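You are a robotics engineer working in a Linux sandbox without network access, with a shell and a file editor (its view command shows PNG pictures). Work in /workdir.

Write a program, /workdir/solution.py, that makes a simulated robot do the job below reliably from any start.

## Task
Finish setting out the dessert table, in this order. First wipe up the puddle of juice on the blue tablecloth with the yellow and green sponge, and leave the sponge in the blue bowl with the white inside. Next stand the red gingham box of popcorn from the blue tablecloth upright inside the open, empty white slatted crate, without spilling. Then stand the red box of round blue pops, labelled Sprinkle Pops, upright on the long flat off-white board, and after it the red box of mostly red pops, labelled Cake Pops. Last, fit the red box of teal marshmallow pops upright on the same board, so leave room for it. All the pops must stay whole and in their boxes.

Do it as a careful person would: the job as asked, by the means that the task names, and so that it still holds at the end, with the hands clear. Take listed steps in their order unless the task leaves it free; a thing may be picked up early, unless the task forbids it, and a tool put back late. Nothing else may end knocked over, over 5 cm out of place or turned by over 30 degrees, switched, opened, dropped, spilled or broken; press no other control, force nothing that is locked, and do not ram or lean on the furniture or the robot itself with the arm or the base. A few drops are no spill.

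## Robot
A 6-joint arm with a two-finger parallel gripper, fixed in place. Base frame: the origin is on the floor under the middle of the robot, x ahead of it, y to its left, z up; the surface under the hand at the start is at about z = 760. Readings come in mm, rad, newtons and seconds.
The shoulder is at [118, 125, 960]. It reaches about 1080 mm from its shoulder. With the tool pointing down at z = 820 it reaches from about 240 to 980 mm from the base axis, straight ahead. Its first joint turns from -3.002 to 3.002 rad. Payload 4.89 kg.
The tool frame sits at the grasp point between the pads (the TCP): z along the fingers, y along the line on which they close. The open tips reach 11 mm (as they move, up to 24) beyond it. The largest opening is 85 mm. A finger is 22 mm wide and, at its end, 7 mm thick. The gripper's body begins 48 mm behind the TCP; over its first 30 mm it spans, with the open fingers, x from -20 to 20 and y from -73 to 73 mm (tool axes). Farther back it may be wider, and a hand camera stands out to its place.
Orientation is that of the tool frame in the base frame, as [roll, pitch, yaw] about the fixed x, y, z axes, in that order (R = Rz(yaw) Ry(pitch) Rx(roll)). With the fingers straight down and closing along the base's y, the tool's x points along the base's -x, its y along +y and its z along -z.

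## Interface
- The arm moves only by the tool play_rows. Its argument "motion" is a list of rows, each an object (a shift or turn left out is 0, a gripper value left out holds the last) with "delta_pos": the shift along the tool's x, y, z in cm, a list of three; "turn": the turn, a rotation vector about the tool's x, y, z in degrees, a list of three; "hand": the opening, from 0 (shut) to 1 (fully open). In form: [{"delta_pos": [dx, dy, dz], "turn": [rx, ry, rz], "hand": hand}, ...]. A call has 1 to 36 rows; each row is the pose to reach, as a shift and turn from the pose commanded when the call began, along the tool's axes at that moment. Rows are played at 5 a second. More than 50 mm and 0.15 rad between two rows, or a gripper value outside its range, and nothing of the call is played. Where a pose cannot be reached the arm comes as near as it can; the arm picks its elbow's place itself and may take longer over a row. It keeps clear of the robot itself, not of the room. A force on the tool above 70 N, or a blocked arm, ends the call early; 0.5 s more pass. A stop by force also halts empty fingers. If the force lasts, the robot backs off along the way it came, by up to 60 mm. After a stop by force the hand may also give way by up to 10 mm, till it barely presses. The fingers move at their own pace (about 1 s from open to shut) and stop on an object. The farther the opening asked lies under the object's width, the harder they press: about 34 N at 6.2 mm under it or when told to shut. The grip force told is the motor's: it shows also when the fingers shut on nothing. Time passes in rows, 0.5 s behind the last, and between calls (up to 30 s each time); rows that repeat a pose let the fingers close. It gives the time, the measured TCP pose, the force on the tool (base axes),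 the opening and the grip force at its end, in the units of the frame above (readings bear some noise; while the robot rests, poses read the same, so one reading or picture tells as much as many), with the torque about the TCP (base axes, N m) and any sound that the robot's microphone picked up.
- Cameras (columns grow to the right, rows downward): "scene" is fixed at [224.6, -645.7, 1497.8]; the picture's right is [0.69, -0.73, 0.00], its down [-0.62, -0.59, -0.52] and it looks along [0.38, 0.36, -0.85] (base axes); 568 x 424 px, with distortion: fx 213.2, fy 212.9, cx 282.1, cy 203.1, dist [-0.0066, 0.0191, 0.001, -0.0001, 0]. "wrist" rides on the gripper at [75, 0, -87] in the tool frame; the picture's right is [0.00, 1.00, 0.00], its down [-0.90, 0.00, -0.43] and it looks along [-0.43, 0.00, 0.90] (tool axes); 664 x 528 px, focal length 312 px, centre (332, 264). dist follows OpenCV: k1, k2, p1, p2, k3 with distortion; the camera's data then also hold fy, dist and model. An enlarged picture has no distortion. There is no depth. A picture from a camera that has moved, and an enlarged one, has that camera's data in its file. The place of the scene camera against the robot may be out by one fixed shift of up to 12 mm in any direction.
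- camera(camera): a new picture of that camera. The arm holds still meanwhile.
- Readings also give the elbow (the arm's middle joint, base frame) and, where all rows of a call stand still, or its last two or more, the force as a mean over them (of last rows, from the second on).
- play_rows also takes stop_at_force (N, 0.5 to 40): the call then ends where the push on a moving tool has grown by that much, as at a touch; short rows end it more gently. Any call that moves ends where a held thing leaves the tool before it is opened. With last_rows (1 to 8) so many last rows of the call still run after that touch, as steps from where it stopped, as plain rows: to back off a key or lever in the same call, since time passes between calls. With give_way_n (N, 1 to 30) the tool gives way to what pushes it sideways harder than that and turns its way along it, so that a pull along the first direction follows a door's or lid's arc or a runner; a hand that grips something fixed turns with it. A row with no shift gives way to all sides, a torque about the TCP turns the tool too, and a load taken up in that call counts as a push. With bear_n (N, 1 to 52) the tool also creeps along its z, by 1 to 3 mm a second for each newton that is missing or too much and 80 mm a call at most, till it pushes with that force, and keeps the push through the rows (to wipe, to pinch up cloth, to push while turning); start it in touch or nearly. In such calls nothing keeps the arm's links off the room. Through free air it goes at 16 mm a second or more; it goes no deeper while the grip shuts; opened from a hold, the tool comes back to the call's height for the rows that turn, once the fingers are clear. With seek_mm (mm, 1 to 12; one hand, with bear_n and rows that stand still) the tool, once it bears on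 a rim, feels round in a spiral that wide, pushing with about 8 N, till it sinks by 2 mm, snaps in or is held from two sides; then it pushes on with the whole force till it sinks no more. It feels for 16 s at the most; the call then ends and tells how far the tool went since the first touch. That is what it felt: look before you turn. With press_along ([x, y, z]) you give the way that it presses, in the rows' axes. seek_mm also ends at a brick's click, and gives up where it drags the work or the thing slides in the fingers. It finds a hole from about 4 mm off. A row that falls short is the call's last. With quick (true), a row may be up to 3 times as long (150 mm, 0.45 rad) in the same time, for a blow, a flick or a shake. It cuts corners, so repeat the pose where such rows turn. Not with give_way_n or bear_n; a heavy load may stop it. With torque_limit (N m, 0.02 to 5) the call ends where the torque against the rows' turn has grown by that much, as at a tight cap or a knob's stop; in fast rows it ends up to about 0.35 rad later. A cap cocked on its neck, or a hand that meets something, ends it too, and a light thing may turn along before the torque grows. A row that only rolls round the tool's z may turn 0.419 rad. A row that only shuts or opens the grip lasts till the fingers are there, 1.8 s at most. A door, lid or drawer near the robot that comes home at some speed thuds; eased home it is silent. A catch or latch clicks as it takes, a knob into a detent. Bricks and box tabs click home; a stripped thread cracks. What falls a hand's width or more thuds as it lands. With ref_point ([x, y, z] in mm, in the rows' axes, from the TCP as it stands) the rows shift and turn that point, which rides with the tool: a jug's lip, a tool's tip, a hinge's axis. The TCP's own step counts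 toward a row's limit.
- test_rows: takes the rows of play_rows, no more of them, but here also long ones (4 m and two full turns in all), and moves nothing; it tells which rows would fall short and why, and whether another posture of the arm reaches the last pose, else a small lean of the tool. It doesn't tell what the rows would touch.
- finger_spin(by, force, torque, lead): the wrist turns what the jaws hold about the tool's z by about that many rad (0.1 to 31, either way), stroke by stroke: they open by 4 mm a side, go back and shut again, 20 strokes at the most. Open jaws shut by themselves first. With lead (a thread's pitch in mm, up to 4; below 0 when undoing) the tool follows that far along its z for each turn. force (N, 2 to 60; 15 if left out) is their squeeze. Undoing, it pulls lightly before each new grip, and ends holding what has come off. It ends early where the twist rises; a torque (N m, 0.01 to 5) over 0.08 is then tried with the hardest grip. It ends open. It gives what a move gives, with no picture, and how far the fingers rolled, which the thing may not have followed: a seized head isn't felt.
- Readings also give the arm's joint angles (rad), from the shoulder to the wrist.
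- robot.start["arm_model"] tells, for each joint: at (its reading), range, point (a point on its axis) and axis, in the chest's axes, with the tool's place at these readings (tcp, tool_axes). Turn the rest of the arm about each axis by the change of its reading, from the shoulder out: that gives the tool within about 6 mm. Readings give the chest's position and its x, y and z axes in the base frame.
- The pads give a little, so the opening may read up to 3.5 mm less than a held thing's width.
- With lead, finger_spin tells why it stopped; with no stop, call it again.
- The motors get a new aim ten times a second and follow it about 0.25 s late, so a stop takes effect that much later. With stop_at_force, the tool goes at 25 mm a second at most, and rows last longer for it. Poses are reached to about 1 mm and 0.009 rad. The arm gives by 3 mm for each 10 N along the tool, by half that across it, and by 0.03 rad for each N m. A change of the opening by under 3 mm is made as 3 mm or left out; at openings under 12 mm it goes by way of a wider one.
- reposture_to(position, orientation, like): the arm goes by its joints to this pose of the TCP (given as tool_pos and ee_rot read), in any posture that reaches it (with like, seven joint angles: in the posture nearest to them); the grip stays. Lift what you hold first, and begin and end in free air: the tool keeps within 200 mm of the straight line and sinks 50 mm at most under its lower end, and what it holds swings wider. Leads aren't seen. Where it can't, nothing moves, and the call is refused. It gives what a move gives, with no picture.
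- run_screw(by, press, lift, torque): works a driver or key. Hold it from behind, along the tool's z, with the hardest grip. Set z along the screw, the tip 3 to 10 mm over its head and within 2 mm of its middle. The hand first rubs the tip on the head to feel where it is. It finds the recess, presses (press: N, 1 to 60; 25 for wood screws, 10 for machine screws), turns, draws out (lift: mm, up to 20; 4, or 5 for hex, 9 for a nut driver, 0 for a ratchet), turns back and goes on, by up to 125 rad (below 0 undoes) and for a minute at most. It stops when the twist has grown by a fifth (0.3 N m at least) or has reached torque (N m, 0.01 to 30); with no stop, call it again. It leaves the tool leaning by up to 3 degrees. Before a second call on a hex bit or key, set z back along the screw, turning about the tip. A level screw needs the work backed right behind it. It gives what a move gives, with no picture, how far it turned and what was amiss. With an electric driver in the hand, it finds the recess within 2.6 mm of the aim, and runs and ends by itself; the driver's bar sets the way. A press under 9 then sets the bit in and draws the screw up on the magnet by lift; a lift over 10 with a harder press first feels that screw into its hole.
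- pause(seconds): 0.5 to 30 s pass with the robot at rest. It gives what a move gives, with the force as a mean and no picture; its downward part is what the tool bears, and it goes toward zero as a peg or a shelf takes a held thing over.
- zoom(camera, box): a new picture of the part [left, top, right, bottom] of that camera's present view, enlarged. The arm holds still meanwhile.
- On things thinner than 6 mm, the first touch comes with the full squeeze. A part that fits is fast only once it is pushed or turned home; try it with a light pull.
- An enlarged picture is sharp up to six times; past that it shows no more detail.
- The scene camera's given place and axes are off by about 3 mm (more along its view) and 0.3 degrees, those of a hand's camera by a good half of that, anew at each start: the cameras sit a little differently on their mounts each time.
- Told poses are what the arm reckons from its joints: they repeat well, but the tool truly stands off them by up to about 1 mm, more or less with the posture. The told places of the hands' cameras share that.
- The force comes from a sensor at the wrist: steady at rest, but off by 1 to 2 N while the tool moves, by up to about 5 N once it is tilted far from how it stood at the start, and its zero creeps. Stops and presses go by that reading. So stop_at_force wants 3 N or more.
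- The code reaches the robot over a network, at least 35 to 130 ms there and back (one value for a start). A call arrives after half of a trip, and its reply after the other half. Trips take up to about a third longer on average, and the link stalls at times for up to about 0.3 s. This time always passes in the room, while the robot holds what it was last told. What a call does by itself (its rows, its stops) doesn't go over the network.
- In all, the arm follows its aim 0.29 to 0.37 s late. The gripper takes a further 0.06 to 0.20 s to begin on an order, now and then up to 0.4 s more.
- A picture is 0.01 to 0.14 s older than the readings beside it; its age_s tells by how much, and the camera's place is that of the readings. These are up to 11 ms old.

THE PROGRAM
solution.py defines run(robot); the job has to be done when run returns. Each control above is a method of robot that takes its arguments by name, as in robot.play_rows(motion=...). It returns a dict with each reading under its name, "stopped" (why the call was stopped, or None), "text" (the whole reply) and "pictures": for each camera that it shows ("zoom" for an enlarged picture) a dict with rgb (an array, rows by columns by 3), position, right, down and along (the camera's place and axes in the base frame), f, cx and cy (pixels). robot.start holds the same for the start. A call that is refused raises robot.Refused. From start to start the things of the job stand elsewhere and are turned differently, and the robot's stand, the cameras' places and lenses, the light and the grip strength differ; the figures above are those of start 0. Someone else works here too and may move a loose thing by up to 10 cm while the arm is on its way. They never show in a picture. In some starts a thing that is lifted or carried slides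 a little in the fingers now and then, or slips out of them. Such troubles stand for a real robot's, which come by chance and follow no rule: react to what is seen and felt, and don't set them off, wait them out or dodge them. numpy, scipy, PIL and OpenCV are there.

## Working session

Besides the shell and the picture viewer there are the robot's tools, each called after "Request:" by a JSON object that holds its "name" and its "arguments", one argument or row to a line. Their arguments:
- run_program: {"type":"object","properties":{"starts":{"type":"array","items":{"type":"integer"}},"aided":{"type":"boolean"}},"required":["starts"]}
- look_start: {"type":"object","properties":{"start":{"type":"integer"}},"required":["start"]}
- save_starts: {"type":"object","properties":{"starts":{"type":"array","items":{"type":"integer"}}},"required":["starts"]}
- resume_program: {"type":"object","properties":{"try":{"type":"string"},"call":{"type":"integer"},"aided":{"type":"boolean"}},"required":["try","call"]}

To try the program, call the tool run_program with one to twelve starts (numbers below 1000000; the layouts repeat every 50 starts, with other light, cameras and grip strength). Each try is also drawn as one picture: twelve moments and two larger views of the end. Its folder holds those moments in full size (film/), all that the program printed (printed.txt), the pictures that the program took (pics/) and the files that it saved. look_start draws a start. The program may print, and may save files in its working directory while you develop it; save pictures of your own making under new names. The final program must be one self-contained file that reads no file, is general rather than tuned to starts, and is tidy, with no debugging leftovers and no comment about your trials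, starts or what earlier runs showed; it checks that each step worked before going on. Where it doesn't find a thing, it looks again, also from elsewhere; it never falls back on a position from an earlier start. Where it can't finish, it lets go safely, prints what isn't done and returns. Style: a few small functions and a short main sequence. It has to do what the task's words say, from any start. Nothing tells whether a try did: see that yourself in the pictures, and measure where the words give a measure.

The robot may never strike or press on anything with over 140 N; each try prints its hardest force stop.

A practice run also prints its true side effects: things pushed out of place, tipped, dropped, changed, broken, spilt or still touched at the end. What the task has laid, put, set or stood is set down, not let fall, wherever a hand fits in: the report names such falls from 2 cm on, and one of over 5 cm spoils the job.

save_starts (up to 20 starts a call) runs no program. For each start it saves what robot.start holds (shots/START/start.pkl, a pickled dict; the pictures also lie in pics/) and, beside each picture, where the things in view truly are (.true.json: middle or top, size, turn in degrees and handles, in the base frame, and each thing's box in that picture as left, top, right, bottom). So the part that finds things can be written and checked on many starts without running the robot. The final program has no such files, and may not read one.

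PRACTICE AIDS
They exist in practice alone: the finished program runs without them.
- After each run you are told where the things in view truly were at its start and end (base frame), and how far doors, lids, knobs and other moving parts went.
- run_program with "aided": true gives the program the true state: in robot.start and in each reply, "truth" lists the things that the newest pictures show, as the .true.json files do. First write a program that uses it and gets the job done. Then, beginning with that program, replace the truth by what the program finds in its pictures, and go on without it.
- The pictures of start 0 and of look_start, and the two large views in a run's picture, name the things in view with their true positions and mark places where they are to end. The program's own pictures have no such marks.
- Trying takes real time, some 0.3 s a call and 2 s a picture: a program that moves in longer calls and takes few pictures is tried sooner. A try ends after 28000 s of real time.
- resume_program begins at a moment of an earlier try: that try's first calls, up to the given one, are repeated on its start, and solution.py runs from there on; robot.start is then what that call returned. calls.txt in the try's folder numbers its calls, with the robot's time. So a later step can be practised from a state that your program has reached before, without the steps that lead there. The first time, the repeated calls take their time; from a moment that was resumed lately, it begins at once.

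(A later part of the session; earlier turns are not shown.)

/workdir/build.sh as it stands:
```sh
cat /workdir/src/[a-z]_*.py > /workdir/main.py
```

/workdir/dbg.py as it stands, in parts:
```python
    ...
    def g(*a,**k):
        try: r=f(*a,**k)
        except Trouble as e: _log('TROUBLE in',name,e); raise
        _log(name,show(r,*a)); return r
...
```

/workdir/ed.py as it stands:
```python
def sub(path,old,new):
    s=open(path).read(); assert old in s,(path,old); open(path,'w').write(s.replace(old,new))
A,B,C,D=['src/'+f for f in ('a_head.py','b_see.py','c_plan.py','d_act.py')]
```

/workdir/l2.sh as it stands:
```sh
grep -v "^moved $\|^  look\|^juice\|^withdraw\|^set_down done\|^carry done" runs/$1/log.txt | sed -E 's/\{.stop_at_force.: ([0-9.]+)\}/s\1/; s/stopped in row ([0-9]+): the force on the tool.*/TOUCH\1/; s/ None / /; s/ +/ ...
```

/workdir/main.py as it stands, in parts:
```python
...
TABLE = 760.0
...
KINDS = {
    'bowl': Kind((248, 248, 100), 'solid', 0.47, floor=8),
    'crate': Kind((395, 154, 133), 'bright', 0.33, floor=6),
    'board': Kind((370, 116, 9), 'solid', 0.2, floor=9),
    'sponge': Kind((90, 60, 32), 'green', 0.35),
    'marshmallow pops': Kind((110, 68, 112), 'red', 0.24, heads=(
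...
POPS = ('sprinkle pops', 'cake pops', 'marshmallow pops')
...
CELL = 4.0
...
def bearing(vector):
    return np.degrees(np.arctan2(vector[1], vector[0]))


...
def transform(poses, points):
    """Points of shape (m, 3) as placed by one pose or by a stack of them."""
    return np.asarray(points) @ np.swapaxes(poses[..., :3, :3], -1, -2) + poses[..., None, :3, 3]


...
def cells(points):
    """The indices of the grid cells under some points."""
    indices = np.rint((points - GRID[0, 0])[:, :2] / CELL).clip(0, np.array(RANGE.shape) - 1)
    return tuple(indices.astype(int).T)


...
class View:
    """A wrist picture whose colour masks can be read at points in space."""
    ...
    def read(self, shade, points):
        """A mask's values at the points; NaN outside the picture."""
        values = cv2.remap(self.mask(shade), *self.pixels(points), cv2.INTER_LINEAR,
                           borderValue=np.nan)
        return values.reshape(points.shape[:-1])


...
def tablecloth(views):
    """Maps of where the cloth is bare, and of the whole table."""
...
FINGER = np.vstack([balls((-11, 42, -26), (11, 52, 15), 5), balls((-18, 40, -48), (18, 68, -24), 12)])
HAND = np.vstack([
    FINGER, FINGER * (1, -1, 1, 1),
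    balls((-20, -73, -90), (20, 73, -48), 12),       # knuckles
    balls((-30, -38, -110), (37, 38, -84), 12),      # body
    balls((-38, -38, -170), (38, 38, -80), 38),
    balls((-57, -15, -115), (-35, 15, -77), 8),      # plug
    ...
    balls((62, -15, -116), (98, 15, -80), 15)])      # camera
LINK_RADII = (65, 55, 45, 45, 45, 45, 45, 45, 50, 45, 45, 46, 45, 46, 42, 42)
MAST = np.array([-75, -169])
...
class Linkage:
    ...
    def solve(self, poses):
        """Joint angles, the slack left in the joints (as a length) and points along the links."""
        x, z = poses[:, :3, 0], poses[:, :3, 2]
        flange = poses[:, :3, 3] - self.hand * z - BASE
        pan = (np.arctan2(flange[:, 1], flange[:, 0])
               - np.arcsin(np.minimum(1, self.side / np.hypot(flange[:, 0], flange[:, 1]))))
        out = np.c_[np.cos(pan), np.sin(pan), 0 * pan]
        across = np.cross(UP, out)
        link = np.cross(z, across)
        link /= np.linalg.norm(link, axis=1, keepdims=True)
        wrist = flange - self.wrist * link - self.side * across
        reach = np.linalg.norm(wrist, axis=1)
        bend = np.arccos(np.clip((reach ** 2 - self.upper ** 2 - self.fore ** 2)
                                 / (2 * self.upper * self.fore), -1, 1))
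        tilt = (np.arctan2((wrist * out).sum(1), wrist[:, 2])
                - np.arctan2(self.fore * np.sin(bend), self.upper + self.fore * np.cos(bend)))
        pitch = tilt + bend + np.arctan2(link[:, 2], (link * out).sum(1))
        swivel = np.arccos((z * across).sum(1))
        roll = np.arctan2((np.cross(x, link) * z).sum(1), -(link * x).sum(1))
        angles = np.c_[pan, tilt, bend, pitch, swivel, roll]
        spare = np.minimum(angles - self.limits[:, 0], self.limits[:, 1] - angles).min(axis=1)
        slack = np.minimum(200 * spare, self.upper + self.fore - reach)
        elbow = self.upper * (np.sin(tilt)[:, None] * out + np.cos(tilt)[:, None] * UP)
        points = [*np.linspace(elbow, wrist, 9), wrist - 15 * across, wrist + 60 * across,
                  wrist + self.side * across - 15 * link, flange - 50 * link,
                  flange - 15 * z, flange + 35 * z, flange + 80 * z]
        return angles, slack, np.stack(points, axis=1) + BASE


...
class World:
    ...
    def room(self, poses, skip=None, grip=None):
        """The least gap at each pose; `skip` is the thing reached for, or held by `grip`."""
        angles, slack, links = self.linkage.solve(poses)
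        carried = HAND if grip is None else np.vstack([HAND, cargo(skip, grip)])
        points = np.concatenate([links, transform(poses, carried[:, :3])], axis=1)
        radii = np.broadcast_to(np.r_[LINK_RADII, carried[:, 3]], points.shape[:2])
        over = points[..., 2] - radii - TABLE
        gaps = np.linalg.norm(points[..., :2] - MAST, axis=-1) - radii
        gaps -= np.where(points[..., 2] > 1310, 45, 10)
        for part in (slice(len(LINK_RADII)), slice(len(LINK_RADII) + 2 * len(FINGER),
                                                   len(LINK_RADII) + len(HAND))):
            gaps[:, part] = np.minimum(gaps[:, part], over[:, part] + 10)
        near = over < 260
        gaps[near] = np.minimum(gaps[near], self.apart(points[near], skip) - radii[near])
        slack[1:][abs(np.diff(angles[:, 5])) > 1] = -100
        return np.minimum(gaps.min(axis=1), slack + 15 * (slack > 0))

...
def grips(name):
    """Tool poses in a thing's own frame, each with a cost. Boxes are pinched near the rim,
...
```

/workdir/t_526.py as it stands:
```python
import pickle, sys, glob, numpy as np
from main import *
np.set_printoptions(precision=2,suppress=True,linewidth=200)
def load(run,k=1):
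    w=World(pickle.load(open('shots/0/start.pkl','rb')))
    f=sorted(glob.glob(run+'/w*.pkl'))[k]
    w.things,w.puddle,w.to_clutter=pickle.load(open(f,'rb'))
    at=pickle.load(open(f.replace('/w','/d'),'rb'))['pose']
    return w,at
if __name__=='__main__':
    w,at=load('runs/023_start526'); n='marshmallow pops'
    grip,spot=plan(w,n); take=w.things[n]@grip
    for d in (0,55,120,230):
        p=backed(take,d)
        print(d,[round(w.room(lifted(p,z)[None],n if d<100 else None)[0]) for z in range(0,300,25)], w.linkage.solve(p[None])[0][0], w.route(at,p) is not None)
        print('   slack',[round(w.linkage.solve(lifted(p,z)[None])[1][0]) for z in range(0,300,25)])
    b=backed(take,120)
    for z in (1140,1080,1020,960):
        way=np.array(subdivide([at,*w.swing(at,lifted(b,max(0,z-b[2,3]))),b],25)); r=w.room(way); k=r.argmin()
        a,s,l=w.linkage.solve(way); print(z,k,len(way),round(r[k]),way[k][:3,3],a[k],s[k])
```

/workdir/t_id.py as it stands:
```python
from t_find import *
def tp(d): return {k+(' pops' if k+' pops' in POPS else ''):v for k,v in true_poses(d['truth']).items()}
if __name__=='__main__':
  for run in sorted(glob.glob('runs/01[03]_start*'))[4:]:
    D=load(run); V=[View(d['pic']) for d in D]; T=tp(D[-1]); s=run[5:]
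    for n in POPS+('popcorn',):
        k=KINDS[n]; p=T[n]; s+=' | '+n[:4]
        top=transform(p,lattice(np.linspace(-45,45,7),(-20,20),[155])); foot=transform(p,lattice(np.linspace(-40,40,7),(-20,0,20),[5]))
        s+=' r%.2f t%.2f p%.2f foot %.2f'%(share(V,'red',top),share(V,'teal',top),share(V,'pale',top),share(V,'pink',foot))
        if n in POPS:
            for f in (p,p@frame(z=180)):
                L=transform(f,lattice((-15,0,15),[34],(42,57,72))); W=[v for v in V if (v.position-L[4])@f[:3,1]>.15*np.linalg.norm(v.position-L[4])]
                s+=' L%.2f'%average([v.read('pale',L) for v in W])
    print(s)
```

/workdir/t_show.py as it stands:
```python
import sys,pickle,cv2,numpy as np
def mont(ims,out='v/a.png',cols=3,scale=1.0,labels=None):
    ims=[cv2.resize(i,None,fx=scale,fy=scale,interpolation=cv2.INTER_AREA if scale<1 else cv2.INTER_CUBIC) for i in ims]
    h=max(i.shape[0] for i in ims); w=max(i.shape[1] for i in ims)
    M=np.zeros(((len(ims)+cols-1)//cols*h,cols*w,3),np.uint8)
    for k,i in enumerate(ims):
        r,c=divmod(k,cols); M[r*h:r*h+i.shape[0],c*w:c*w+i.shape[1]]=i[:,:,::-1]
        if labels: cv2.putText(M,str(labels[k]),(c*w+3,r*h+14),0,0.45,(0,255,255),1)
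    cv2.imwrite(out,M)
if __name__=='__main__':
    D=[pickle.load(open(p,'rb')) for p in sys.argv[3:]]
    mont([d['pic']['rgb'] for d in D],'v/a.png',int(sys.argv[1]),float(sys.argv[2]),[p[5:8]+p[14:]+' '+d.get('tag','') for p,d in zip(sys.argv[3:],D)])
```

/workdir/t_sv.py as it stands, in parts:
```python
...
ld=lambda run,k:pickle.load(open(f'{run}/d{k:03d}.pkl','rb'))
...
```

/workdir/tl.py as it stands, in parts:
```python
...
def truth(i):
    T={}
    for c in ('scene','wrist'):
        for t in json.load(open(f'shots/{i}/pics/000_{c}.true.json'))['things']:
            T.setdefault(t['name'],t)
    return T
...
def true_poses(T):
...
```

```bash
cd /workdir && cp main.py good_031.py && sh l2.sh 031_start653 150 | grep -B14 -A22 "TROUBLE in carry\|TROUBLE in grasp" | head -60; echo ------; sh l2.sh 029_start615 150 | grep -B10 -A12 "TROUBLE in carry" | head -40
```

```text
 play 15 s7 [ 675.4 -278. 885.7] F [ 3.2 -0.1 -2.9] w 67.7 26.7 
follow 1 x0.0 z0.0 tilt -0.0 like 0.91
 play 15 s7 [ 722.5 -303.4 887. ] F [ 2.9 -0.2 -3.5] w 67.7 26.5 
follow 1 x-0.5 z0.0 tilt -0.0 like 0.88
 play 7 s4.5 [ 722.2 -303.4 865.3] F [ 3.3 0.5 -3. ] w 67.7 26.5 
 play 14 s4.5 [ 722.4 -303.6 874.8] F [ 3.8 -0.1 -4. ] w 67.7 26.7 stopped in row 8: the arm was blocked (forearm on something outside); 
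follow 1 x-0.5 z0.0 tilt -0.0 like 0.89
 play 1 85.0 {} [ 722.2 -303.5 875. ] F [ 2.5 0.5 -1.9] w 84.8 0.1 
 play 6 s7 [ 721.7 -303.3 862.7] F [ 2.8 0.1 -0.7] w 84.8 0.0 
 play 1 67 {} [ 721.8 -303.3 862.8] F [ 2.4 0.2 -0.6] w 68.8 5.6 
 play 1 63.95 {} [ 721.7 -303.2 862.9] F [ 2.9 -0.3 -1.3] w 68.0 16.8 
 play 1 60.900000000000006 {} [ 721.7 -303.1 862.9] F [0.7 2.5 5.3] w 66.8 27.2 
grasp done t=423
 play 12 s7 [ 721.8 -303.1 862.9] F [1.5 1.2 0.8] w 66.8 27.2 TOUCH2
TROUBLE in carry the arm did not get through (TOUCH2
TROUBLE in carry the arm did not get through (TOUCH2
TROUBLE in carry the arm did not get through (TOUCH2
 play 4 s4.5 [ 722.3 -303.3 871.7] F [ 3.4 -0.1 -3. ] w 66.8 27.0 
 play 14 s4.5 [ 722.5 -303.3 877. ] F [ 3.4 -0.6 -3.9] w 66.8 27.8 stopped in row 10: the arm was blocked (forearm on something outside);
follow 1 x0.0 z0.0 tilt -0.3 like 0.95
 play 1 85.0 {} [ 722.2 -303.2 877.2] F [ 2.9 -0.1 -1.7] w 85.1 0.0 
 play 1 85.0 {} [ 722.3 -303.2 877.2] F [ 2.9 -0.1 -1.7] w 85.1 0.0 
update popc(615 -797 766 -66.3)0.04 spri(795 -566 769 -42.6)0.57 cake(960 -399 769 -44.4)0.47 mars(750 -312 760 -23.2)0.63 puddle 0
plan marshmallow pops lean 70 x -34 spot (878 -483 769 -44.8) access 36 18
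moved mar 0.11
sight marshmallow pops(748 -313 760 -21.4) q 0.67
sight marshmallow pops(746 -314 760 -23.9) q 0.80
sight marshmallow pops(746 -314 760 -24.2) q 0.84
 play 13 s7 [ 714.5 -301.1 857.4] F [ 3.1 0. -0.5] w 85.1 0.1 
 play 1 67 {} [ 714.3 -301.1 856. ] F [ 2.8 -0.2 -1.1] w 68.4 1.9 stopped in row 1: the held thing left the tool; the commanded pose is 
 play 1 63.95 {} [ 714.1 -301. 856.1] F [ 2.5 0.1 -0.3] w 67.1 15.0 
 play 1 60.900000000000006 {} [ 713.9 -301. 856.2] F [2.1 0.1 0. ] w 66.4 27.9 
grasp done t=495
pick done t=495
 play 13 s7 [ 695.4 -330.4 884.8] F [ 3.3 1.6 -2.9] w 66.4 27.7 
follow 1 x0.0 z0.0 tilt -0.3 like 0.86
 play 14 s7 [ 772.8 -380.6 885.2] F [ 2. 0.2 -2.9] w 66.4 27.5 
follow 1 x0.0 z-0.0 tilt -0.4 like 0.85
 play 15 s7 [ 852.2 -459.3 885.4] F [ 2.5 0. -2.8] w 66.4 27.5 
------
sight marshmallow pops(438 -440 760 43.7) q 0.73
sight marshmallow pops(438 -440 760 43.7) q 0.83
sight marshmallow pops(438 -440 760 43.7) q 0.87
 play 14 s7 [ 413.4 -464.2 857.1] F [-2.2 4. 2.1] w 85.0 0.1 
 play 1 67 {} [ 413.3 -464.2 857.2] F [-2.4 4.4 3.1] w 69.6 8.6 
 play 1 63.95 {} [ 413.3 -464.4 857.2] F [-1.9 3.8 2.3] w 68.2 21.5 
pick done t=343
 play 17 s7 [ 511.3 -425.5 886.1] F [-1.8 4.1 0.4] w 68.2 21.9 
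follow 1 x0.0 z0.0 tilt -0.0 like 0.92
 play 15 s7 [ 531.2 -418.6 886.3] F [-1. 4.4 2.4] w 67.9 21.1 TOUCH5
TROUBLE in carry the arm did not get through (TOUCH5
 play 7 s4.5 [ 531.1 -418.2 886.3] F [-1.8 3.8 3.2] w 68.2 20.5 TOUCH3
follow 1 x-9.2 z-19.2 tilt 6.2 like 0.92
 play 3 s4.5 [ 551.5 -408.8 892.3] F [-1.6 4.1 0.4] w 68.2 21.1 
 play 13 s4.5 [ 552.1 -409. 886. ] F [-1.7 4. 2.9] w 68.2 20.5 TOUCH7
follow 1 x-9.2 z-19.2 tilt 6.2 like 0.92
 play 8 s15 [ 542. -413.5 879.2] F [1.4 4.8 8.8] w 68.2 20.6 
 play 1 85.0 {} [ 541.7 -413.6 879.3] F [-1.8 4.4 2.2] w 85.0 0.1 
update popc(528 -903 766 113.5)0.08 spri(793 -636 769 -45.9)0.61 cake(961 -470 769 -45.9)0.53 mars(563 -406 760 26.4)0.58 puddle 0
plan marshmallow pops lean 75 x -34 spot (876 -552 769 -45.2) access 35 20
sight marshmallow pops(563 -405 760 25.3) q 0.67
sight marshmallow pops(564 -406 760 24.0) q 0.80
sight marshmallow pops(563 -405 760 25.0) q 0.84
```

```bash
cd /workdir && grep -n "look\|blocked\|^plan" runs/031_start653/log.txt | sed -n '/plan marsh/,$p' | head -24 | cut -c1-330; grep -l "arm was blocked" runs/*/log.txt; grep -h "arm was blocked" runs/*/log.txt | cut -c1-200
```

```text
250:plan marshmallow pops lean 75 x -34 spot (878 -483 769 -44.8) access 28 18
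251:  look 67
253:  look 68
256:  look 69
259:  look 70
265:  look 71
269:  look 72
274:  look 73
282:  look 74
285:  look 75
289:  look 76
293:  look 77
297:   play 14 None {'stop_at_force': 4.5} [ 722.4 -303.6  874.8] F [ 3.8 -0.1 -4. ] w 67.7 26.7 stopped in row 8: the arm was blocked (forearm on something outside); 
298:  look 78
306:  look 79
313:   play 14 None {'stop_at_force': 4.5} [ 722.5 -303.3  877. ] F [ 3.4 -0.6 -3.9] w 66.8 27.8 stopped in row 10: the arm was blocked (forearm on something outside);
314:  look 80
320:  look 81
321:  look 82
322:  look 83
323:  look 84
324:  look 85
325:  look 86
326:  look 87
runs/028_start536/log.txt
runs/028_start537/log.txt
runs/028_start538/log.txt
runs/029_start543/log.txt
runs/030_start543/log.txt
runs/030_start547/log.txt
runs/031_start624/log.txt
runs/031_start651/log.txt
runs/031_start653/log.txt
runs/031_start654/log.txt
   play 13 None {'stop_at_force': 4.5} [ 632.1 -384.8  869.2] F [ 2.6 -0.5 -1. ] w 69.2 22.8 stopped in row 10: the arm was blocked (forearm on something outside);
   play 13 None {'stop_at_force': 4.5} [ 671.3 -392.2  871.8] F [ 1.3  0.9 -3.1] w 70.0 22.4 stopped in row 9: the arm was blocked (forearm on something outside); 
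   play 13 None {'stop_at_force': 4.5} [ 644.9 -309.2  858.9] F [-0.2  1.  -1.3] w 68.5 21.9 stopped in row 9: the arm was blocked (forearm on something outside); 
   play 17 None {'stop_at_force': 7} [ 746.5 -435.8  895.4] F [ 0.  -2.1  2.5] w 67.9 24.4 stopped in row 14: the arm was blocked (forearm on something outside);
TROUBLE in carry the arm did not get through (stopped in row 14: the arm was blocked (forearm on something outside); the commanded pose is now the measured one)
   play 14 None {'stop_at_force': 4.5} [ 672.  -277.5  873.1] F [-1.5 -2.   2.6] w 68.9 19.6 stopped in row 8: the arm was blocked (forearm on something outside); 
   play 1 67 {} [ 621.2 -382.1  862.6] F [-5.9 -0.9  6.7] w 71.7 12.2 stopped in row 1: the arm was blocked (forearm on something outside); 
   play 14 None {'stop_at_force': 4.5} [ 607.7 -405.5  877.8] F [-2.4 -1.6  0.1] w 69.6 22.1 stopped in row 9: the arm was blocked (forearm on something outside); 
   play 13 None {'stop_at_force': 4.5} [ 716.8 -307.6  871.9] F [-1.8  2.4 -4.1] w 68.0 20.5 stopped in row 9: the arm was blocked (forearm on something outside); 
   play 14 None {'stop_at_force': 4.5} [ 713.9 -391.1  870.5] F [-1.7 -0.7 -2.9] w 68.0 22.5 stopped in row 10: the arm was blocked (forearm on something outside);
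   play 14 None {'stop_at_force': 4.5} [ 722.4 -303.6  874.8] F [ 3.8 -0.1 -4. ] w 67.7 26.7 stopped in row 8: the arm was blocked (forearm on something outside); 
   play 14 None {'stop_at_force': 4.5} [ 722.5 -303.3  877. ] F [ 3.4 -0.6 -3.9] w 66.8 27.8 stopped in row 10: the arm was blocked (forearm on something outside);
   play 14 None {'stop_at_force': 4.5} [ 733.2 -399.3  874.5] F [ 0.6  0.4 -3.4] w 68.3 21.4 stopped in row 8: the arm was blocked (forearm on something outside); 
```

```bash
cd /workdir && cat > t_blk.py <<'E'
from t_sv import *
from t_526 import load
for run in ['028_start536','028_start537','028_start538','029_start543','030_start543','030_start547','031_start624','031_start651','031_start653','031_start654']:
    L=open('runs/'+run+'/log.txt').read().split('\n'); k=0
    w,_=load('runs/'+run,0)
    for j,l in enumerate(L):
        if l.startswith('  look'): k=int(l.split()[1])
        if l.startswith('   play') and 'blocked' in l:
            p=ld('runs/'+run,k)['pose'].copy(); at=np.array(re.search(r'\[(.*?)\]',l)[1].split(),float)
            p[:3,3]=at; p[2,3]=857
            a,s,links=w.linkage.solve(p[None]); h=links[0][:,2]-TABLE
            print(run,at,'lean %.0f head %.0f'%(np.degrees(np.arctan2(np.hypot(*p[:2,2]),-p[2,2])),bearing(p[:3,2])),a[0].round(2),'\n    h',h.round(),'wrist',links[0][8][:2], 'clut %.0f'%(w.to_clutter[cells(links[0][6:])].min()))
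E
python t_blk.py
```

```text
028_start536 [ 632.1 -384.8  869.2] lean 75 head -10 [-1.07  0.94  1.98  4.1   0.71 -0.32] 
    h [449. 402. 354. 306. 258. 210. 162. 114.  66.  66.  66.  53. 112. 162. 150. 138.] wrist [ 264.83 -375.75] clut 248
028_start537 [ 671.3 -392.2  871.8] lean 75 head -10 [-1.    0.96  1.88  4.04  0.78 -0.28] 
    h [443. 396. 349. 302. 255. 208. 162. 115.  68.  68.  68.  54. 114. 165. 151. 140.] wrist [ 308.51 -390.75] clut 186
028_start538 [ 644.9 -309.2  858.9] lean 74 head -7 [-0.97  0.92  2.09  4.18  0.77 -0.29] 
    h [458. 409. 361. 312. 264. 215. 167. 118.  70.  70.  70.  56. 116. 166. 153. 140.] wrist [ 281.23 -323.25] clut 270
029_start543 [ 746.5 -435.8  895.4] lean 60 head 30 [-1.    0.89  1.39  2.36  0.52 -1.48] 
    h [466. 434. 402. 370. 338. 306. 274. 241. 209. 209. 209. 208. 213. 224. 200. 177.] wrist [ 397.99 -529.27] clut 16
030_start543 [ 672.  -277.5  873.1] lean 74 head -6 [-0.89  0.92  2.06  4.18  0.83 -0.27] 
    h [456. 407. 359. 311. 262. 214. 165. 117.  69.  69.  69.  55. 115. 166. 152. 140.] wrist [ 313.27 -309.73] clut 244
030_start547 [ 621.2 -382.1  862.6] lean 75 head -16 [-1.05  0.93  2.04  4.17  0.82 -0.26] 
    h [454. 405. 357. 309. 261. 212. 164. 116.  68.  68.  68.  54. 114. 165. 152. 140.] wrist [ 261.95 -354.72] clut 266
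030_start547 [ 607.7 -405.5  877.8] lean 75 head -31 [-0.99  0.94  2.05  4.28  1.13 -0.13] 
    h [450. 401. 353. 304. 256. 207. 159. 111.  62.  62.  62.  48. 110. 162. 149. 138.] wrist [ 278.41 -336.03] clut 281
031_start624 [ 716.8 -307.6  871.9] lean 75 head -8 [-0.84  0.96  1.91  4.1   0.91 -0.22] 
    h [443. 396. 349. 302. 254. 207. 160. 113.  66.  66.  66.  52. 113. 164. 151. 139.] wrist [ 363.69 -338.54] clut 150
031_start651 [ 713.9 -391.1  870.5] lean 74 head -45 [-0.68  0.99  1.79  4.07  1.67  0.03] 
    h [434. 388. 342. 296. 250. 205. 159. 113.  67.  67.  67.  53. 115. 167. 154. 141.] wrist [ 443.5  -312.71] clut 254
031_start653 [ 722.4 -303.6  874.8] lean 75 head -26 [-0.69  0.96  1.92  4.18  1.34 -0.07] 
    h [443. 396. 349. 301. 254. 207. 159. 112.  65.  65.  65.  50. 113. 165. 152. 140.] wrist [ 405.61 -287.65] clut 243
031_start653 [ 722.5 -303.3  877. ] lean 75 head -26 [-0.7   0.97  1.92  4.19  1.33 -0.06] 
    h [442. 394. 347. 300. 252. 205. 158. 110.  63.  63.  63.  48. 111. 163. 150. 139.] wrist [ 405.38 -288.17] clut 243
031_start654 [ 733.2 -399.3  874.5] lean 75 head -27 [-0.81  1.01  1.75  4.05  1.26 -0.09] 
    h [428. 382. 337. 291. 246. 200. 155. 109.  64.  64.  64.  50. 112. 164. 151. 139.] wrist [ 410.13 -364.68] clut 237
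```

```bash
cd /workdir && cat > t_low.py <<'E'
from t_sv import *
from t_526 import load
rows=[]
for run in sorted(glob.glob('runs/02[79]_*')+glob.glob('runs/03*')):
    try: w,_=load(run,0)
    except: continue
    tb=tablecloth([View(ld(run,j)['pic']) for j in range(1,10)])[1]
    sd=(ndi.distance_transform_edt(tb)-ndi.distance_transform_edt(~tb))*CELL
    L=open(run+'/log.txt').read(); blocked='blocked' in L
    for f in sorted(glob.glob(run+'/d*.pkl')):
        p=pickle.load(open(f,'rb'))['pose']
        if p[2,3]>900: continue
        a,s,links=w.linkage.solve(p[None]); h=links[0][:,2]-TABLE; d=sd[cells(links[0])]
        if h[8]<100: rows.append((h[8],d[8],h[11],d[11],run[5:],f[-7:-4],np.degrees(np.arctan2(np.hypot(*p[:2,2]),-p[2,2])),p[2,3]))
for r in sorted(rows):
    if r[0]<86: print('%.0f in %.0f | %.0f in %.0f %s %s lean %.0f z %.0f'%r)
E
python t_low.py | head -70
```

```text
68 in 246 | 54 in 252 031_start654 084 lean 75 z 862
69 in 214 | 54 in 201 031_start653 079 lean 75 z 863
69 in 229 | 54 in 235 030_start547 102 lean 76 z 866
69 in 260 | 54 in 243 031_start651 081 lean 74 z 858
69 in 151 | 55 in 184 030_start546 086 lean 75 z 860
69 in 201 | 55 in 206 031_start624 079 lean 75 z 860
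69 in 209 | 56 in 244 030_start624 083 lean 76 z 858
69 in 389 | 55 in 388 027_start531 074 lean 76 z 867
69 in 159 | 55 in 173 030_start543 093 lean 75 z 859
69 in 198 | 55 in 237 030_start624 086 lean 76 z 862
69 in 150 | 55 in 167 030_start547 096 lean 75 z 865
69 in 156 | 55 in 188 030_start547 091 lean 76 z 863
70 in 441 | 55 in 416 027_start532 072 lean 76 z 866
70 in 388 | 56 in 385 029_start542 077 lean 76 z 866
70 in 441 | 56 in 416 029_start632 071 lean 76 z 867
71 in 402 | 56 in 386 027_start535 078 lean 75 z 866
71 in 385 | 57 in 382 027_start520 076 lean 75 z 866
71 in 413 | 57 in 388 027_start534 072 lean 75 z 866
71 in 382 | 57 in 379 031_start520 092 lean 75 z 866
71 in 401 | 57 in 388 031_start652 084 lean 75 z 867
72 in 441 | 58 in 415 030_start624 091 lean 76 z 871
72 in 382 | 58 in 382 030_start520 091 lean 75 z 867
72 in 425 | 58 in 416 029_start615 087 lean 75 z 867
72 in 414 | 58 in 416 030_start606 091 lean 75 z 866
72 in 158 | 59 in 193 030_start547 088 lean 75 z 863
73 in 410 | 58 in 385 030_start546 090 lean 76 z 869
73 in 156 | 59 in 195 030_start546 083 lean 75 z 858
73 in 413 | 58 in 390 029_start548 072 lean 75 z 866
73 in 410 | 58 in 385 030_start543 098 lean 75 z 868
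74 in 402 | 60 in 390 029_start550 078 lean 76 z 871
74 in 388 | 60 in 388 027_start526 073 lean 75 z 866
76 in 447 | 61 in 420 031_start624 083 lean 75 z 870
77 in 167 | 63 in 201 030_start547 087 lean 76 z 868
77 in 421 | 62 in 396 029_start553 088 lean 75 z 872
77 in 429 | 63 in 424 029_start545 075 lean 76 z 874
78 in 399 | 63 in 385 031_start651 084 lean 74 z 867
79 in 388 | 65 in 388 030_start547 105 lean 76 z 877
80 in 260 | 65 in 243 031_start651 080 lean 74 z 870
80 in 249 | 65 in 252 031_start654 083 lean 75 z 874
80 in 154 | 65 in 181 030_start547 093 lean 76 z 878
80 in 214 | 66 in 201 031_start653 080 lean 76 z 877
81 in 214 | 66 in 201 031_start653 078 lean 75 z 875
81 in 90 | 66 in 119 030_start547 095 lean 76 z 876
81 in 201 | 67 in 206 031_start624 078 lean 75 z 872
81 in 165 | 67 in 175 030_start543 090 lean 75 z 873
83 in 434 | 68 in 421 031_start654 088 lean 76 z 879
83 in 96 | 69 in 122 030_start543 092 lean 75 z 872
83 in 91 | 70 in 136 030_start547 090 lean 75 z 872
84 in 205 | 70 in 190 031_start653 094 lean 70 z 856
84 in 142 | 71 in 192 030_start624 085 lean 75 z 871
85 in 167 | 70 in 175 030_start547 101 lean 75 z 879
85 in 229 | 70 in 226 030_start547 099 lean 76 z 884
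85 in 93 | 71 in 141 030_start546 085 lean 75 z 873
```

```bash
cd /workdir && ls runs/031_start652/film; python - <<'E'
import cv2,glob
fs=sorted(glob.glob('runs/031_start652/film/*'))
ims=[cv2.imread(f) for f in fs[-5:-1]]
print([i.shape for i in ims])
from t_show import mont
mont([i[:,:,::-1] for i in ims],cols=2,scale=700/max(i.shape[1] for i in ims))
E
```

```text
00_0s.png
01_21s.png
02_73s.png
03_90s.png
04_120s.png
05_149s.png
06_186s.png
07_221s.png
08_277s.png
09_328s.png
10_406s.png
11_453s.png
[(400, 640, 3), (400, 640, 3), (400, 640, 3), (400, 640, 3)]
```

View /workdir/v/a.png

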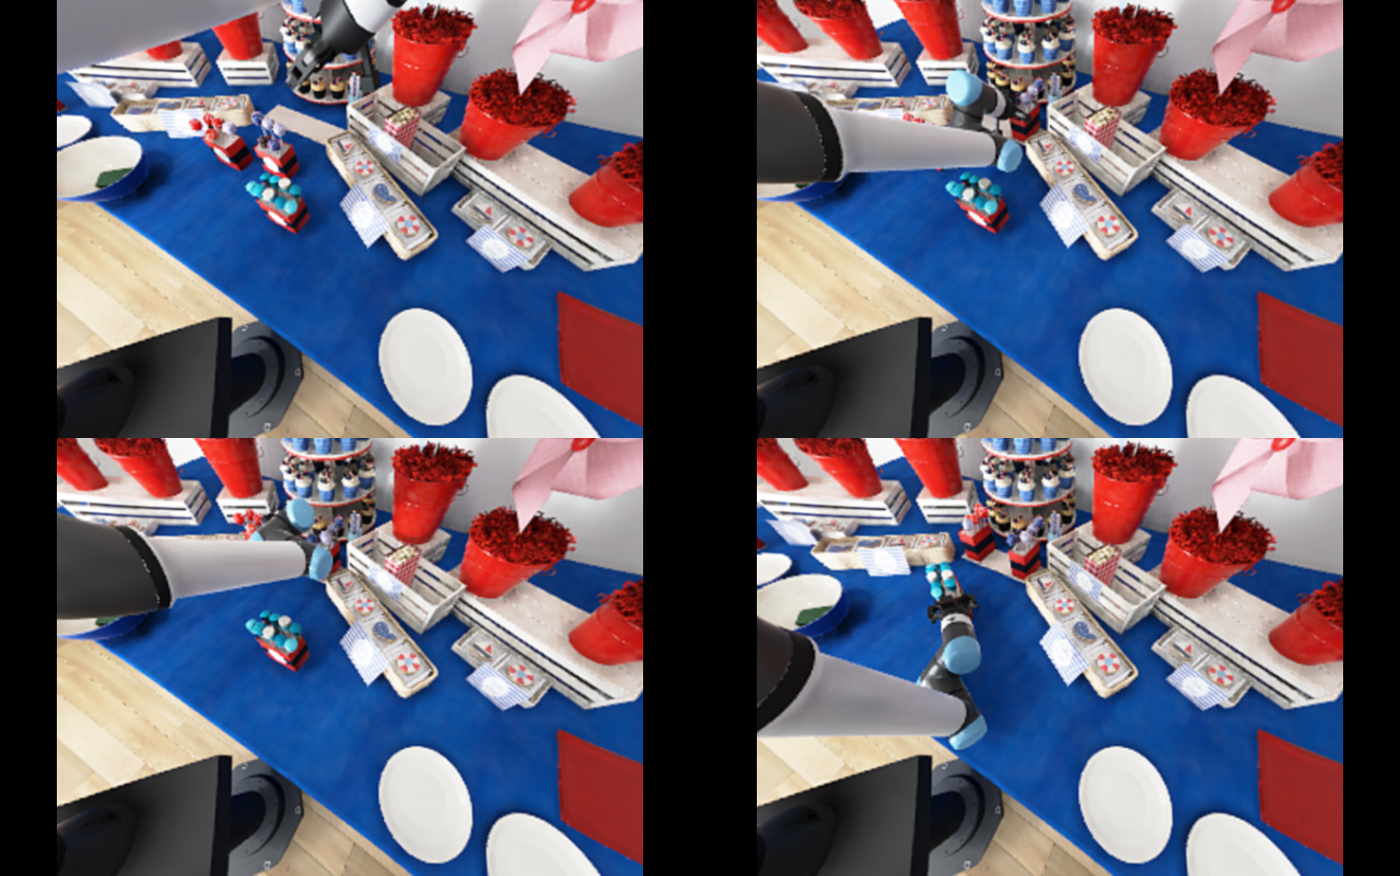

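```bash
cd /workdir && python - <<'E'
from ed import *
sub(C,'LINK_RADII = (65, 55, 45, 45, 45, 45, 45, 45, 50, 45, 45, 46, 45, 46, 42, 42)','LINK_RADII = (65, 55, 50, 50, 50, 50, 50, 50, 69, 45, 45, 46, 45, 46, 42, 42)')
sub(C,'''        for part in (slice(len(LINK_RADII)), slice(len(LINK_RADII) + 2 * len(FINGER),
                                                   len(LINK_RADII) + len(HAND))):
            gaps[:, part] = np.minimum(gaps[:, part], over[:, part] + 10)
''','''        gaps[:, :len(TABLE_LEEWAY)] = np.minimum(gaps[:, :len(TABLE_LEEWAY)],
                                                 over[:, :len(TABLE_LEEWAY)] + TABLE_LEEWAY)
''')
sub(C,'''MAST =''','''# How far the balls of links, fingers and hand may dip into the table.
TABLE_LEEWAY = np.repeat((0, 1000, 10), (len(LINK_RADII), 2 * len(FINGER), len(HAND) - 2 * len(FINGER)))
MAST =''')
E
sh build.sh; python - <<'E'
from main import *
for n in POPS:
    print(n,[(round(np.degrees(np.arctan2(np.hypot(*g[:2,2]),-g[2,2]))),round(g[0,3]),round(-6*np.log(c))) for c,g in grips(n)])
E
(OMP_NUM_THREADS=1 python t_all.py $(seq 0 2 49) > /tmp/a0.txt 2>&1 & OMP_NUM_THREADS=1 python t_all.py $(seq 1 2 49) > /tmp/a1.txt 2>&1; wait); cat /tmp/a0.txt /tmp/a1.txt | sort -n | sed -E 's/ sw[0-9.]+ sl[0-9-]+//g; s/ H[0-9]+\/[0-9]+//g; s/\|sp [^|]*//' | cut -c1-170
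```

```text
sprinkle pops [(45, -32, 6), (50, -32, 11), (55, -32, 15), (60, -32, 20), (65, -32, 23), (65, 32, 4), (70, -32, 26), (70, 32, 10), (75, -32, 29), (75, 32, 16), (80, -32, 31), (80, 32, 23)]
cake pops [(50, -34, 5), (55, -34, 10), (60, -34, 14), (65, -34, 19), (70, -34, 23), (75, -34, 26), (75, 34, 6), (80, -34, 28), (80, 34, 11)]
marshmallow pops [(70, -34, 7), (75, -34, 12), (75, 34, 4), (80, -34, 17), (80, 34, 9)]
0|po 45,-31,-0 c43 20 14 29 | FAIL sprinkle pops|ca 50,-34,118 c44 15 15 45|ma 70,-34,-0 c24 36 17 18 23s
1|po 45,31,-0 c37 32 14 29 | FAIL sprinkle pops|ca 50,-34,118 c44 15 15 45|ma 70,-34,-0 c24 36 17 18 22s
2|po 35,31,-0 c77 51 14 30 | FAIL sprinkle pops|ca 50,-34,118 c44 15 15 45|ma 70,-34,-0 c24 36 17 18 18s
3|po 25,-5,-0 c77 50 14 42|sp 45,-32,-118 c34 36 12 7|ca 50,-34,118 c41 6 6 44|ma 70,-34,0 c26 28 17 18 24s
4|po 35,-31,-0 c29 29 14 30|sp 45,-32,-118 c50 35 4 0|ca 50,-34,118 c42 14 14 45|ma 70,-34,-0 c39 38 17 18 22s
5|po 45,-31,-0 c58 33 14 29|sp 45,-32,-118 c50 36 11 6|ca 50,-34,118 c41 6 6 44|ma 70,-34,0 c26 28 17 18 24s
6|po 35,-31,-90 c6 6 8 30 | FAIL sprinkle pops|ca 50,-34,118 c44 23 23 46|ma 70,-34,-0 c38 38 17 18 15s
7|po 35,-31,-0 c77 58 14 30|sp 45,-32,-118 c50 35 4 0|ca 50,-34,118 c41 14 14 45|ma 70,-34,-0 c39 38 17 18 23s
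8|po 35,31,-0 c41 33 14 30 | FAIL sprinkle pops|ca 55,-34,118 c43 14 14 43|ma 70,-34,0 c23 37 17 18 19s
9|po 35,-31,-0 c41 49 14 30 | FAIL sprinkle pops|ca 50,-34,118 c44 15 15 45|ma 70,-34,-0 c24 36 17 18 16s
10|po 25,31,-0 c71 59 14 30 | FAIL sprinkle pops|ca 50,-34,118 c44 15 15 45|ma 70,-34,-0 c24 36 17 18 18s
11|po 25,31,-0 c72 33 14 30 | FAIL sprinkle pops|ca 50,-34,118 c44 15 15 45|ma 70,-34,-0 c24 36 17 18 18s
12|po 35,-31,-0 c77 60 14 30|sp 45,-32,-118 c50 36 5 1|ca 50,-34,118 c41 14 14 45|ma 70,-34,-0 c39 38 17 18 20s
13|po 25,-5,-0 c77 48 14 42|sp 45,-32,-118 c34 36 11 6|ca 50,-34,118 c41 5 5 44|ma 70,-34,0 c26 28 17 18 20s
14|po 45,-31,-0 c49 30 14 29 | FAIL sprinkle pops|ca 50,-34,118 c44 15 15 45|ma 70,-34,-0 c24 36 17 18 18s
15|po 35,31,-90 c33 33 14 30|sp 45,-32,-118 c50 35 4 0|ca 50,-34,118 c42 14 14 45|ma 70,-34,-0 c39 38 17 18 18s
16|po 35,-31,-0 c54 52 14 30 | FAIL sprinkle pops|ca 50,-34,118 c44 15 15 45|ma 70,-34,-0 c24 36 17 18 20s
17|po 25,31,-0 c77 18 14 30 | FAIL sprinkle pops|ca 50,-34,118 c44 15 15 44|ma 70,-34,-0 c24 37 17 18 16s
18|po 25,-5,0 c44 70 14 53|sp 45,-32,-118 c50 35 19 13 | FAIL cake pops|ma 70,-34,0 c37 35 19 19 18s
19|po 45,-31,-0 c68 55 14 29 | FAIL sprinkle pops|ca 50,-34,118 c44 15 15 45|ma 70,-34,-0 c24 36 17 18 19s
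20|po 35,31,-0 c59 72 14 30 | FAIL sprinkle pops|ca 55,-34,118 c43 14 14 43|ma 70,-34,0 c23 37 17 18 18s
21|po 25,31,-0 c44 39 14 30 | FAIL sprinkle pops|ca 50,-34,118 c44 15 15 45|ma 70,-34,-0 c24 36 17 18 22s
22|po 45,31,-0 c32 54 14 29|sp 45,-32,-118 c50 35 4 0|ca 50,-34,118 c41 14 14 45|ma 70,-34,-0 c39 38 17 18 21s
23|po 35,-31,-0 c58 59 14 30 | FAIL sprinkle pops|ca 50,-34,118 c44 15 15 45|ma 70,-34,-0 c24 36 17 18 18s
24|po 35,31,0 c28 27 14 30|sp 45,-32,-118 c50 35 11 6|ca 50,-34,118 c41 5 5 45|ma 70,-34,-0 c39 34 17 18 18s
25|po 25,31,-0 c73 42 14 30 | FAIL sprinkle pops|ca 50,-34,118 c44 15 15 45|ma 70,-34,-0 c24 36 17 18 19s
26|po 45,31,-0 c60 42 14 29 | FAIL sprinkle pops|ca 55,-34,118 c43 14 14 43|ma 70,-34,0 c23 37 17 18 21s
27|po 35,31,-0 c36 5 5 30 | FAIL sprinkle pops|ca 55,-34,118 c43 14 14 43|ma 70,-34,0 c23 37 17 18 17s
28|po 25,31,-0 c32 28 14 30 | FAIL sprinkle pops|ca 50,-34,118 c44 15 15 44|ma 70,-34,-0 c24 37 17 18 20s
29|po 35,31,0 c35 35 14 30|sp 45,-32,-118 c50 35 11 6|ca 50,-34,118 c41 5 5 45|ma 70,-34,-0 c39 34 17 18 22s
30|po 35,31,-0 c44 36 14 30 | FAIL sprinkle pops|ca 55,-34,118 c43 14 14 43|ma 70,-34,0 c23 37 17 18 16s
31|po 35,-31,-0 c53 52 14 30 | FAIL sprinkle pops|ca 55,-34,118 c43 14 14 43|ma 70,-34,0 c23 37 17 18 17s
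32|po 35,31,0 c52 7 7 30|sp 45,-32,-118 c50 35 11 6|ca 50,-34,118 c41 5 5 45|ma 70,-34,-0 c39 34 17 18 18s
33|po 35,-31,-0 c59 53 14 30 | FAIL sprinkle pops|ca 50,-34,118 c44 15 15 44|ma 70,-34,-0 c24 37 17 18 19s
34|po 35,31,-0 c73 58 14 30|sp 45,-32,-118 c50 36 11 6|ca 50,-34,118 c41 6 6 44|ma 70,-34,0 c26 28 17 18 18s
35|po 25,-31,-0 c35 30 14 30 | FAIL sprinkle pops|ca 50,-34,118 c44 15 15 45|ma 70,-34,-0 c24 36 17 18 21s
36|po 25,-31,-0 c63 51 14 30 | FAIL sprinkle pops|ca 55,-34,118 c39 14 14 43|ma 70,-34,0 c23 37 17 18 20s
37|po 35,-31,0 c68 56 14 30|sp 45,-32,-118 c50 35 11 6|ca 50,-34,118 c41 5 5 45|ma 70,-34,-0 c39 34 17 18 22s
38|po 25,31,-0 c73 58 14 30 | FAIL sprinkle pops|ca 50,-34,118 c44 15 15 45|ma 70,-34,-0 c24 36 17 18 18s
39|po 45,31,-0 c68 63 14 29 | FAIL sprinkle pops|ca 50,-34,118 c44 15 15 45|ma 70,-34,-0 c24 36 17 18 19s
40|po 45,-31,-0 c68 58 14 29|sp 45,-32,-118 c50 36 11 6|ca 50,-34,118 c41 6 6 44|ma 70,-34,0 c26 28 17 18 22s
41|po 25,31,-0 c77 14 14 30 | FAIL sprinkle pops|ca 55,-34,118 c39 14 14 43|ma 70,-34,0 c23 37 17 18 18s
42|po 45,-31,-0 c63 29 14 29 | FAIL sprinkle pops|ca 55,-34,118 c43 14 14 43|ma 70,-34,0 c23 37 17 18 20s
43|po 25,5,-0 c77 58 14 42|sp 45,-32,-118 c34 36 11 6|ca 50,-34,118 c41 6 6 44|ma 70,-34,0 c26 28 17 18 21s
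44|po 25,-5,0 c58 58 14 47|sp 45,-32,-118 c39 35 20 13 | FAIL cake pops|ma 70,-34,0 c29 33 19 19 18s
45|po 45,31,-0 c19 19 14 29 | FAIL sprinkle pops|ca 50,-34,118 c44 23 23 46|ma 70,-34,-0 c38 38 17 18 23s
46|po 25,5,-0 c77 40 14 42|sp 45,-32,-118 c34 36 11 6|ca 50,-34,118 c41 6 6 44|ma 70,-34,0 c26 28 17 18 21s
47|po 35,-31,-0 c47 50 14 30 | FAIL sprinkle pops|ca 55,-34,118 c43 14 14 43|ma 70,-34,0 c23 37 17 18 19s
48|po 25,5,-0 c18 18 14 42|sp 45,-32,-118 c34 36 11 6|ca 50,-34,118 c41 5 5 44|ma 70,-34,0 c26 28 17 18 22s
49|po 25,-31,-0 c29 10 14 30 | FAIL sprinkle pops|ca 50,-34,118 c44 15 15 44|ma 70,-34,-0 c24 37 17 18 20s
```

```bash
cd /workdir && cat > t_fa.py <<'E'
from t_sv import *
from t_526 import load
rows=[]
for run in sorted(glob.glob('runs/02[2379]_*')+glob.glob('runs/03*')):
    try: w,_=load(run,0)
    except: continue
    L=open(run+'/log.txt').read().split('\n'); k=0; cur=None; best=(1e9,)
    i=int(run.split('start')[1])%50
    T={k+(' pops' if k+' pops' in POPS else ''):v for k,v in true_poses(truth(i)).items()}
    heads=transform(T['marshmallow pops'],np.array(KINDS['marshmallow pops'].heads,float))
    for l in L:
        if l.startswith('plan'): cur=l[5:10]
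        if cur=='marsh' or l.startswith('TROUBLE'): break
        if l.startswith('  look') and cur in('sprin','cake ','popco'):
            k=int(l.split()[1]); p=ld(run,k)['pose']
            links=w.linkage.solve(p[None])[2][0]; ax=np.linspace(links[0],links[8],41)
            D=np.linalg.norm(ax[:,None]-heads,axis=-1); a,b=np.unravel_index(D.argmin(),D.shape)
            u=(links[8]-links[0]); u/=np.linalg.norm(u); v=heads[b]-ax[a]; v/=np.linalg.norm(v)
            best=min(best,(D.min(),a,u@v,v[2],run[5:],k,cur))
    if len(best)>1: rows.append(best)
print(vars(w.linkage))
for r in sorted(rows)[:16]: print('%.0f at %d/40 along %.2f vert %.2f %s %d %s'%r)
E
python t_fa.py
```

```text
{'upper': np.float64(425.03217908155386), 'fore': np.float64(391.9655436197168), 'side': np.float64(134.01493), 'wrist': np.float64(99.93769588100827), 'hand': np.float64(242.07279), 'limits': array([[-2.97,  2.97],
       [-0.85,  1.95],
       [ 0.03,  2.76],
       [-1.15,  4.76],
       [ 0.22,  2.52],
       [-3.05,  3.05]])}
79 at 38/40 along 0.04 vert -0.75 030_start520 55 sprin
79 at 38/40 along -0.04 vert -0.70 027_start531 48 sprin
79 at 38/40 along -0.01 vert -0.73 023_start530 49 sprin
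79 at 38/40 along -0.04 vert -0.70 023_start520 50 sprin
80 at 37/40 along -0.06 vert -0.77 030_start606 52 sprin
81 at 36/40 along -0.05 vert -0.79 022_start407 48 sprin
81 at 38/40 along -0.05 vert -0.70 029_start542 51 sprin
81 at 38/40 along -0.05 vert -0.69 027_start520 50 sprin
81 at 36/40 along -0.04 vert -0.80 023_start512 47 sprin
81 at 38/40 along -0.04 vert -0.71 022_start408 41 sprin
81 at 36/40 along -0.03 vert -0.81 029_start615 45 sprin
82 at 36/40 along -0.01 vert -0.82 031_start654 56 sprin
82 at 38/40 along -0.05 vert -0.70 031_start520 59 sprin
83 at 37/40 along 0.01 vert -0.76 031_start651 50 sprin
83 at 37/40 along 0.06 vert -0.77 029_start547 52 sprin
83 at 35/40 along 0.06 vert -0.86 022_start415 45 sprin
```

```bash
cd /workdir && python - <<'E'
from ed import *
sub(C,'(65, 55, 50, 50, 50, 50, 50, 50, 69, 45,','(65, 55, 45, 45, 45, 45, 45, 47, 47, 45,')
sub(C,'''        points = [*np.linspace(elbow, wrist, 9), wrist - 15 * across, wrist + 60 * across,
''','''        forearm = np.linspace(elbow, wrist + 0.06 * (wrist - elbow), 9)
        points = [*forearm, wrist - 15 * across, wrist + 60 * across,
''')
E
sh build.sh; (OMP_NUM_THREADS=1 python t_all.py $(seq 0 2 49) > /tmp/a0.txt 2>&1 & OMP_NUM_THREADS=1 python t_all.py $(seq 1 2 49) > /tmp/a1.txt 2>&1; wait); cat /tmp/a0.txt /tmp/a1.txt | sort -n | sed -E 's/ sw[0-9.]+ sl[0-9-]+//g; s/ H[0-9]+\/[0-9]+//g; s/\|sp [^|]*//; s/ [0-9]+s$//' > /tmp/a.txt; grep -c FAIL /tmp/a.txt; cut -d'|' -f3- /tmp/a.txt | sed 's/,-0/,0/' | sed -E 's/ c[0-9]+//g'| sort | uniq -c; cut -d'|' -f1,2 /tmp/a.txt | awk '$4<20||$5<12'
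```

```text
Still running in the background as job /tmp/bash_jobs.1000/8cf70e17121d (pid 29951).
```

```bash
cat /tmp/bash_jobs.1000/8cf70e17121d/stdout
```

```text
0
      2 sp 45,-32,-118 35 12 12|ca 55,-34,118 18 18 41|ma 70,-34,0 38 17 18
     10 sp 45,-32,-118 35 14 14|ca 55,-34,118 19 19 43|ma 70,-34,0 37 17 18
      2 sp 45,-32,-118 35 17 17|ca 50,-34,118 20 20 45|ma 70,-34,0 38 17 18
      2 sp 45,-32,-118 35 17 17|ca 50,-34,118 21 20 45|ma 70,-34,0 38 17 18
      4 sp 45,-32,-118 35 20 20|ca 50,-34,118 20 19 44|ma 70,-34,0 37 17 18
     15 sp 45,-32,-118 35 20 20|ca 50,-34,118 20 20 45|ma 70,-34,0 36 17 18
      4 sp 45,-32,-118 35 22 22|ca 50,-34,118 12 12 45|ma 70,-34,0 34 17 18
      1 sp 45,-32,-118 35 31 25|ca 50,-34,118 1 1 44|ma 70,-34,0 33 17 18
      1 sp 45,-32,-118 35 32 26|ca 50,-34,118 2 2 44|ma 70,-34,0 35 17 18
      1 sp 45,-32,-118 36 17 17|ca 50,-34,118 21 20 45|ma 70,-34,0 38 17 18
      7 sp 45,-32,-118 36 26 26|ca 50,-34,118 10 10 44|ma 70,-34,0 28 17 18
      1 sp 45,-32,-118 36 26 26|ca 50,-34,118 11 11 44|ma 70,-34,0 28 17 18
6|po 35,-31,-90 c6 6 8 30
17|po 25,31,-0 c77 18 14 30
27|po 35,31,-0 c36 14 14 30
32|po 35,31,0 c52 7 7 30
41|po 25,31,-0 c77 14 14 30
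45|po 45,31,-0 c19 19 14 29
```

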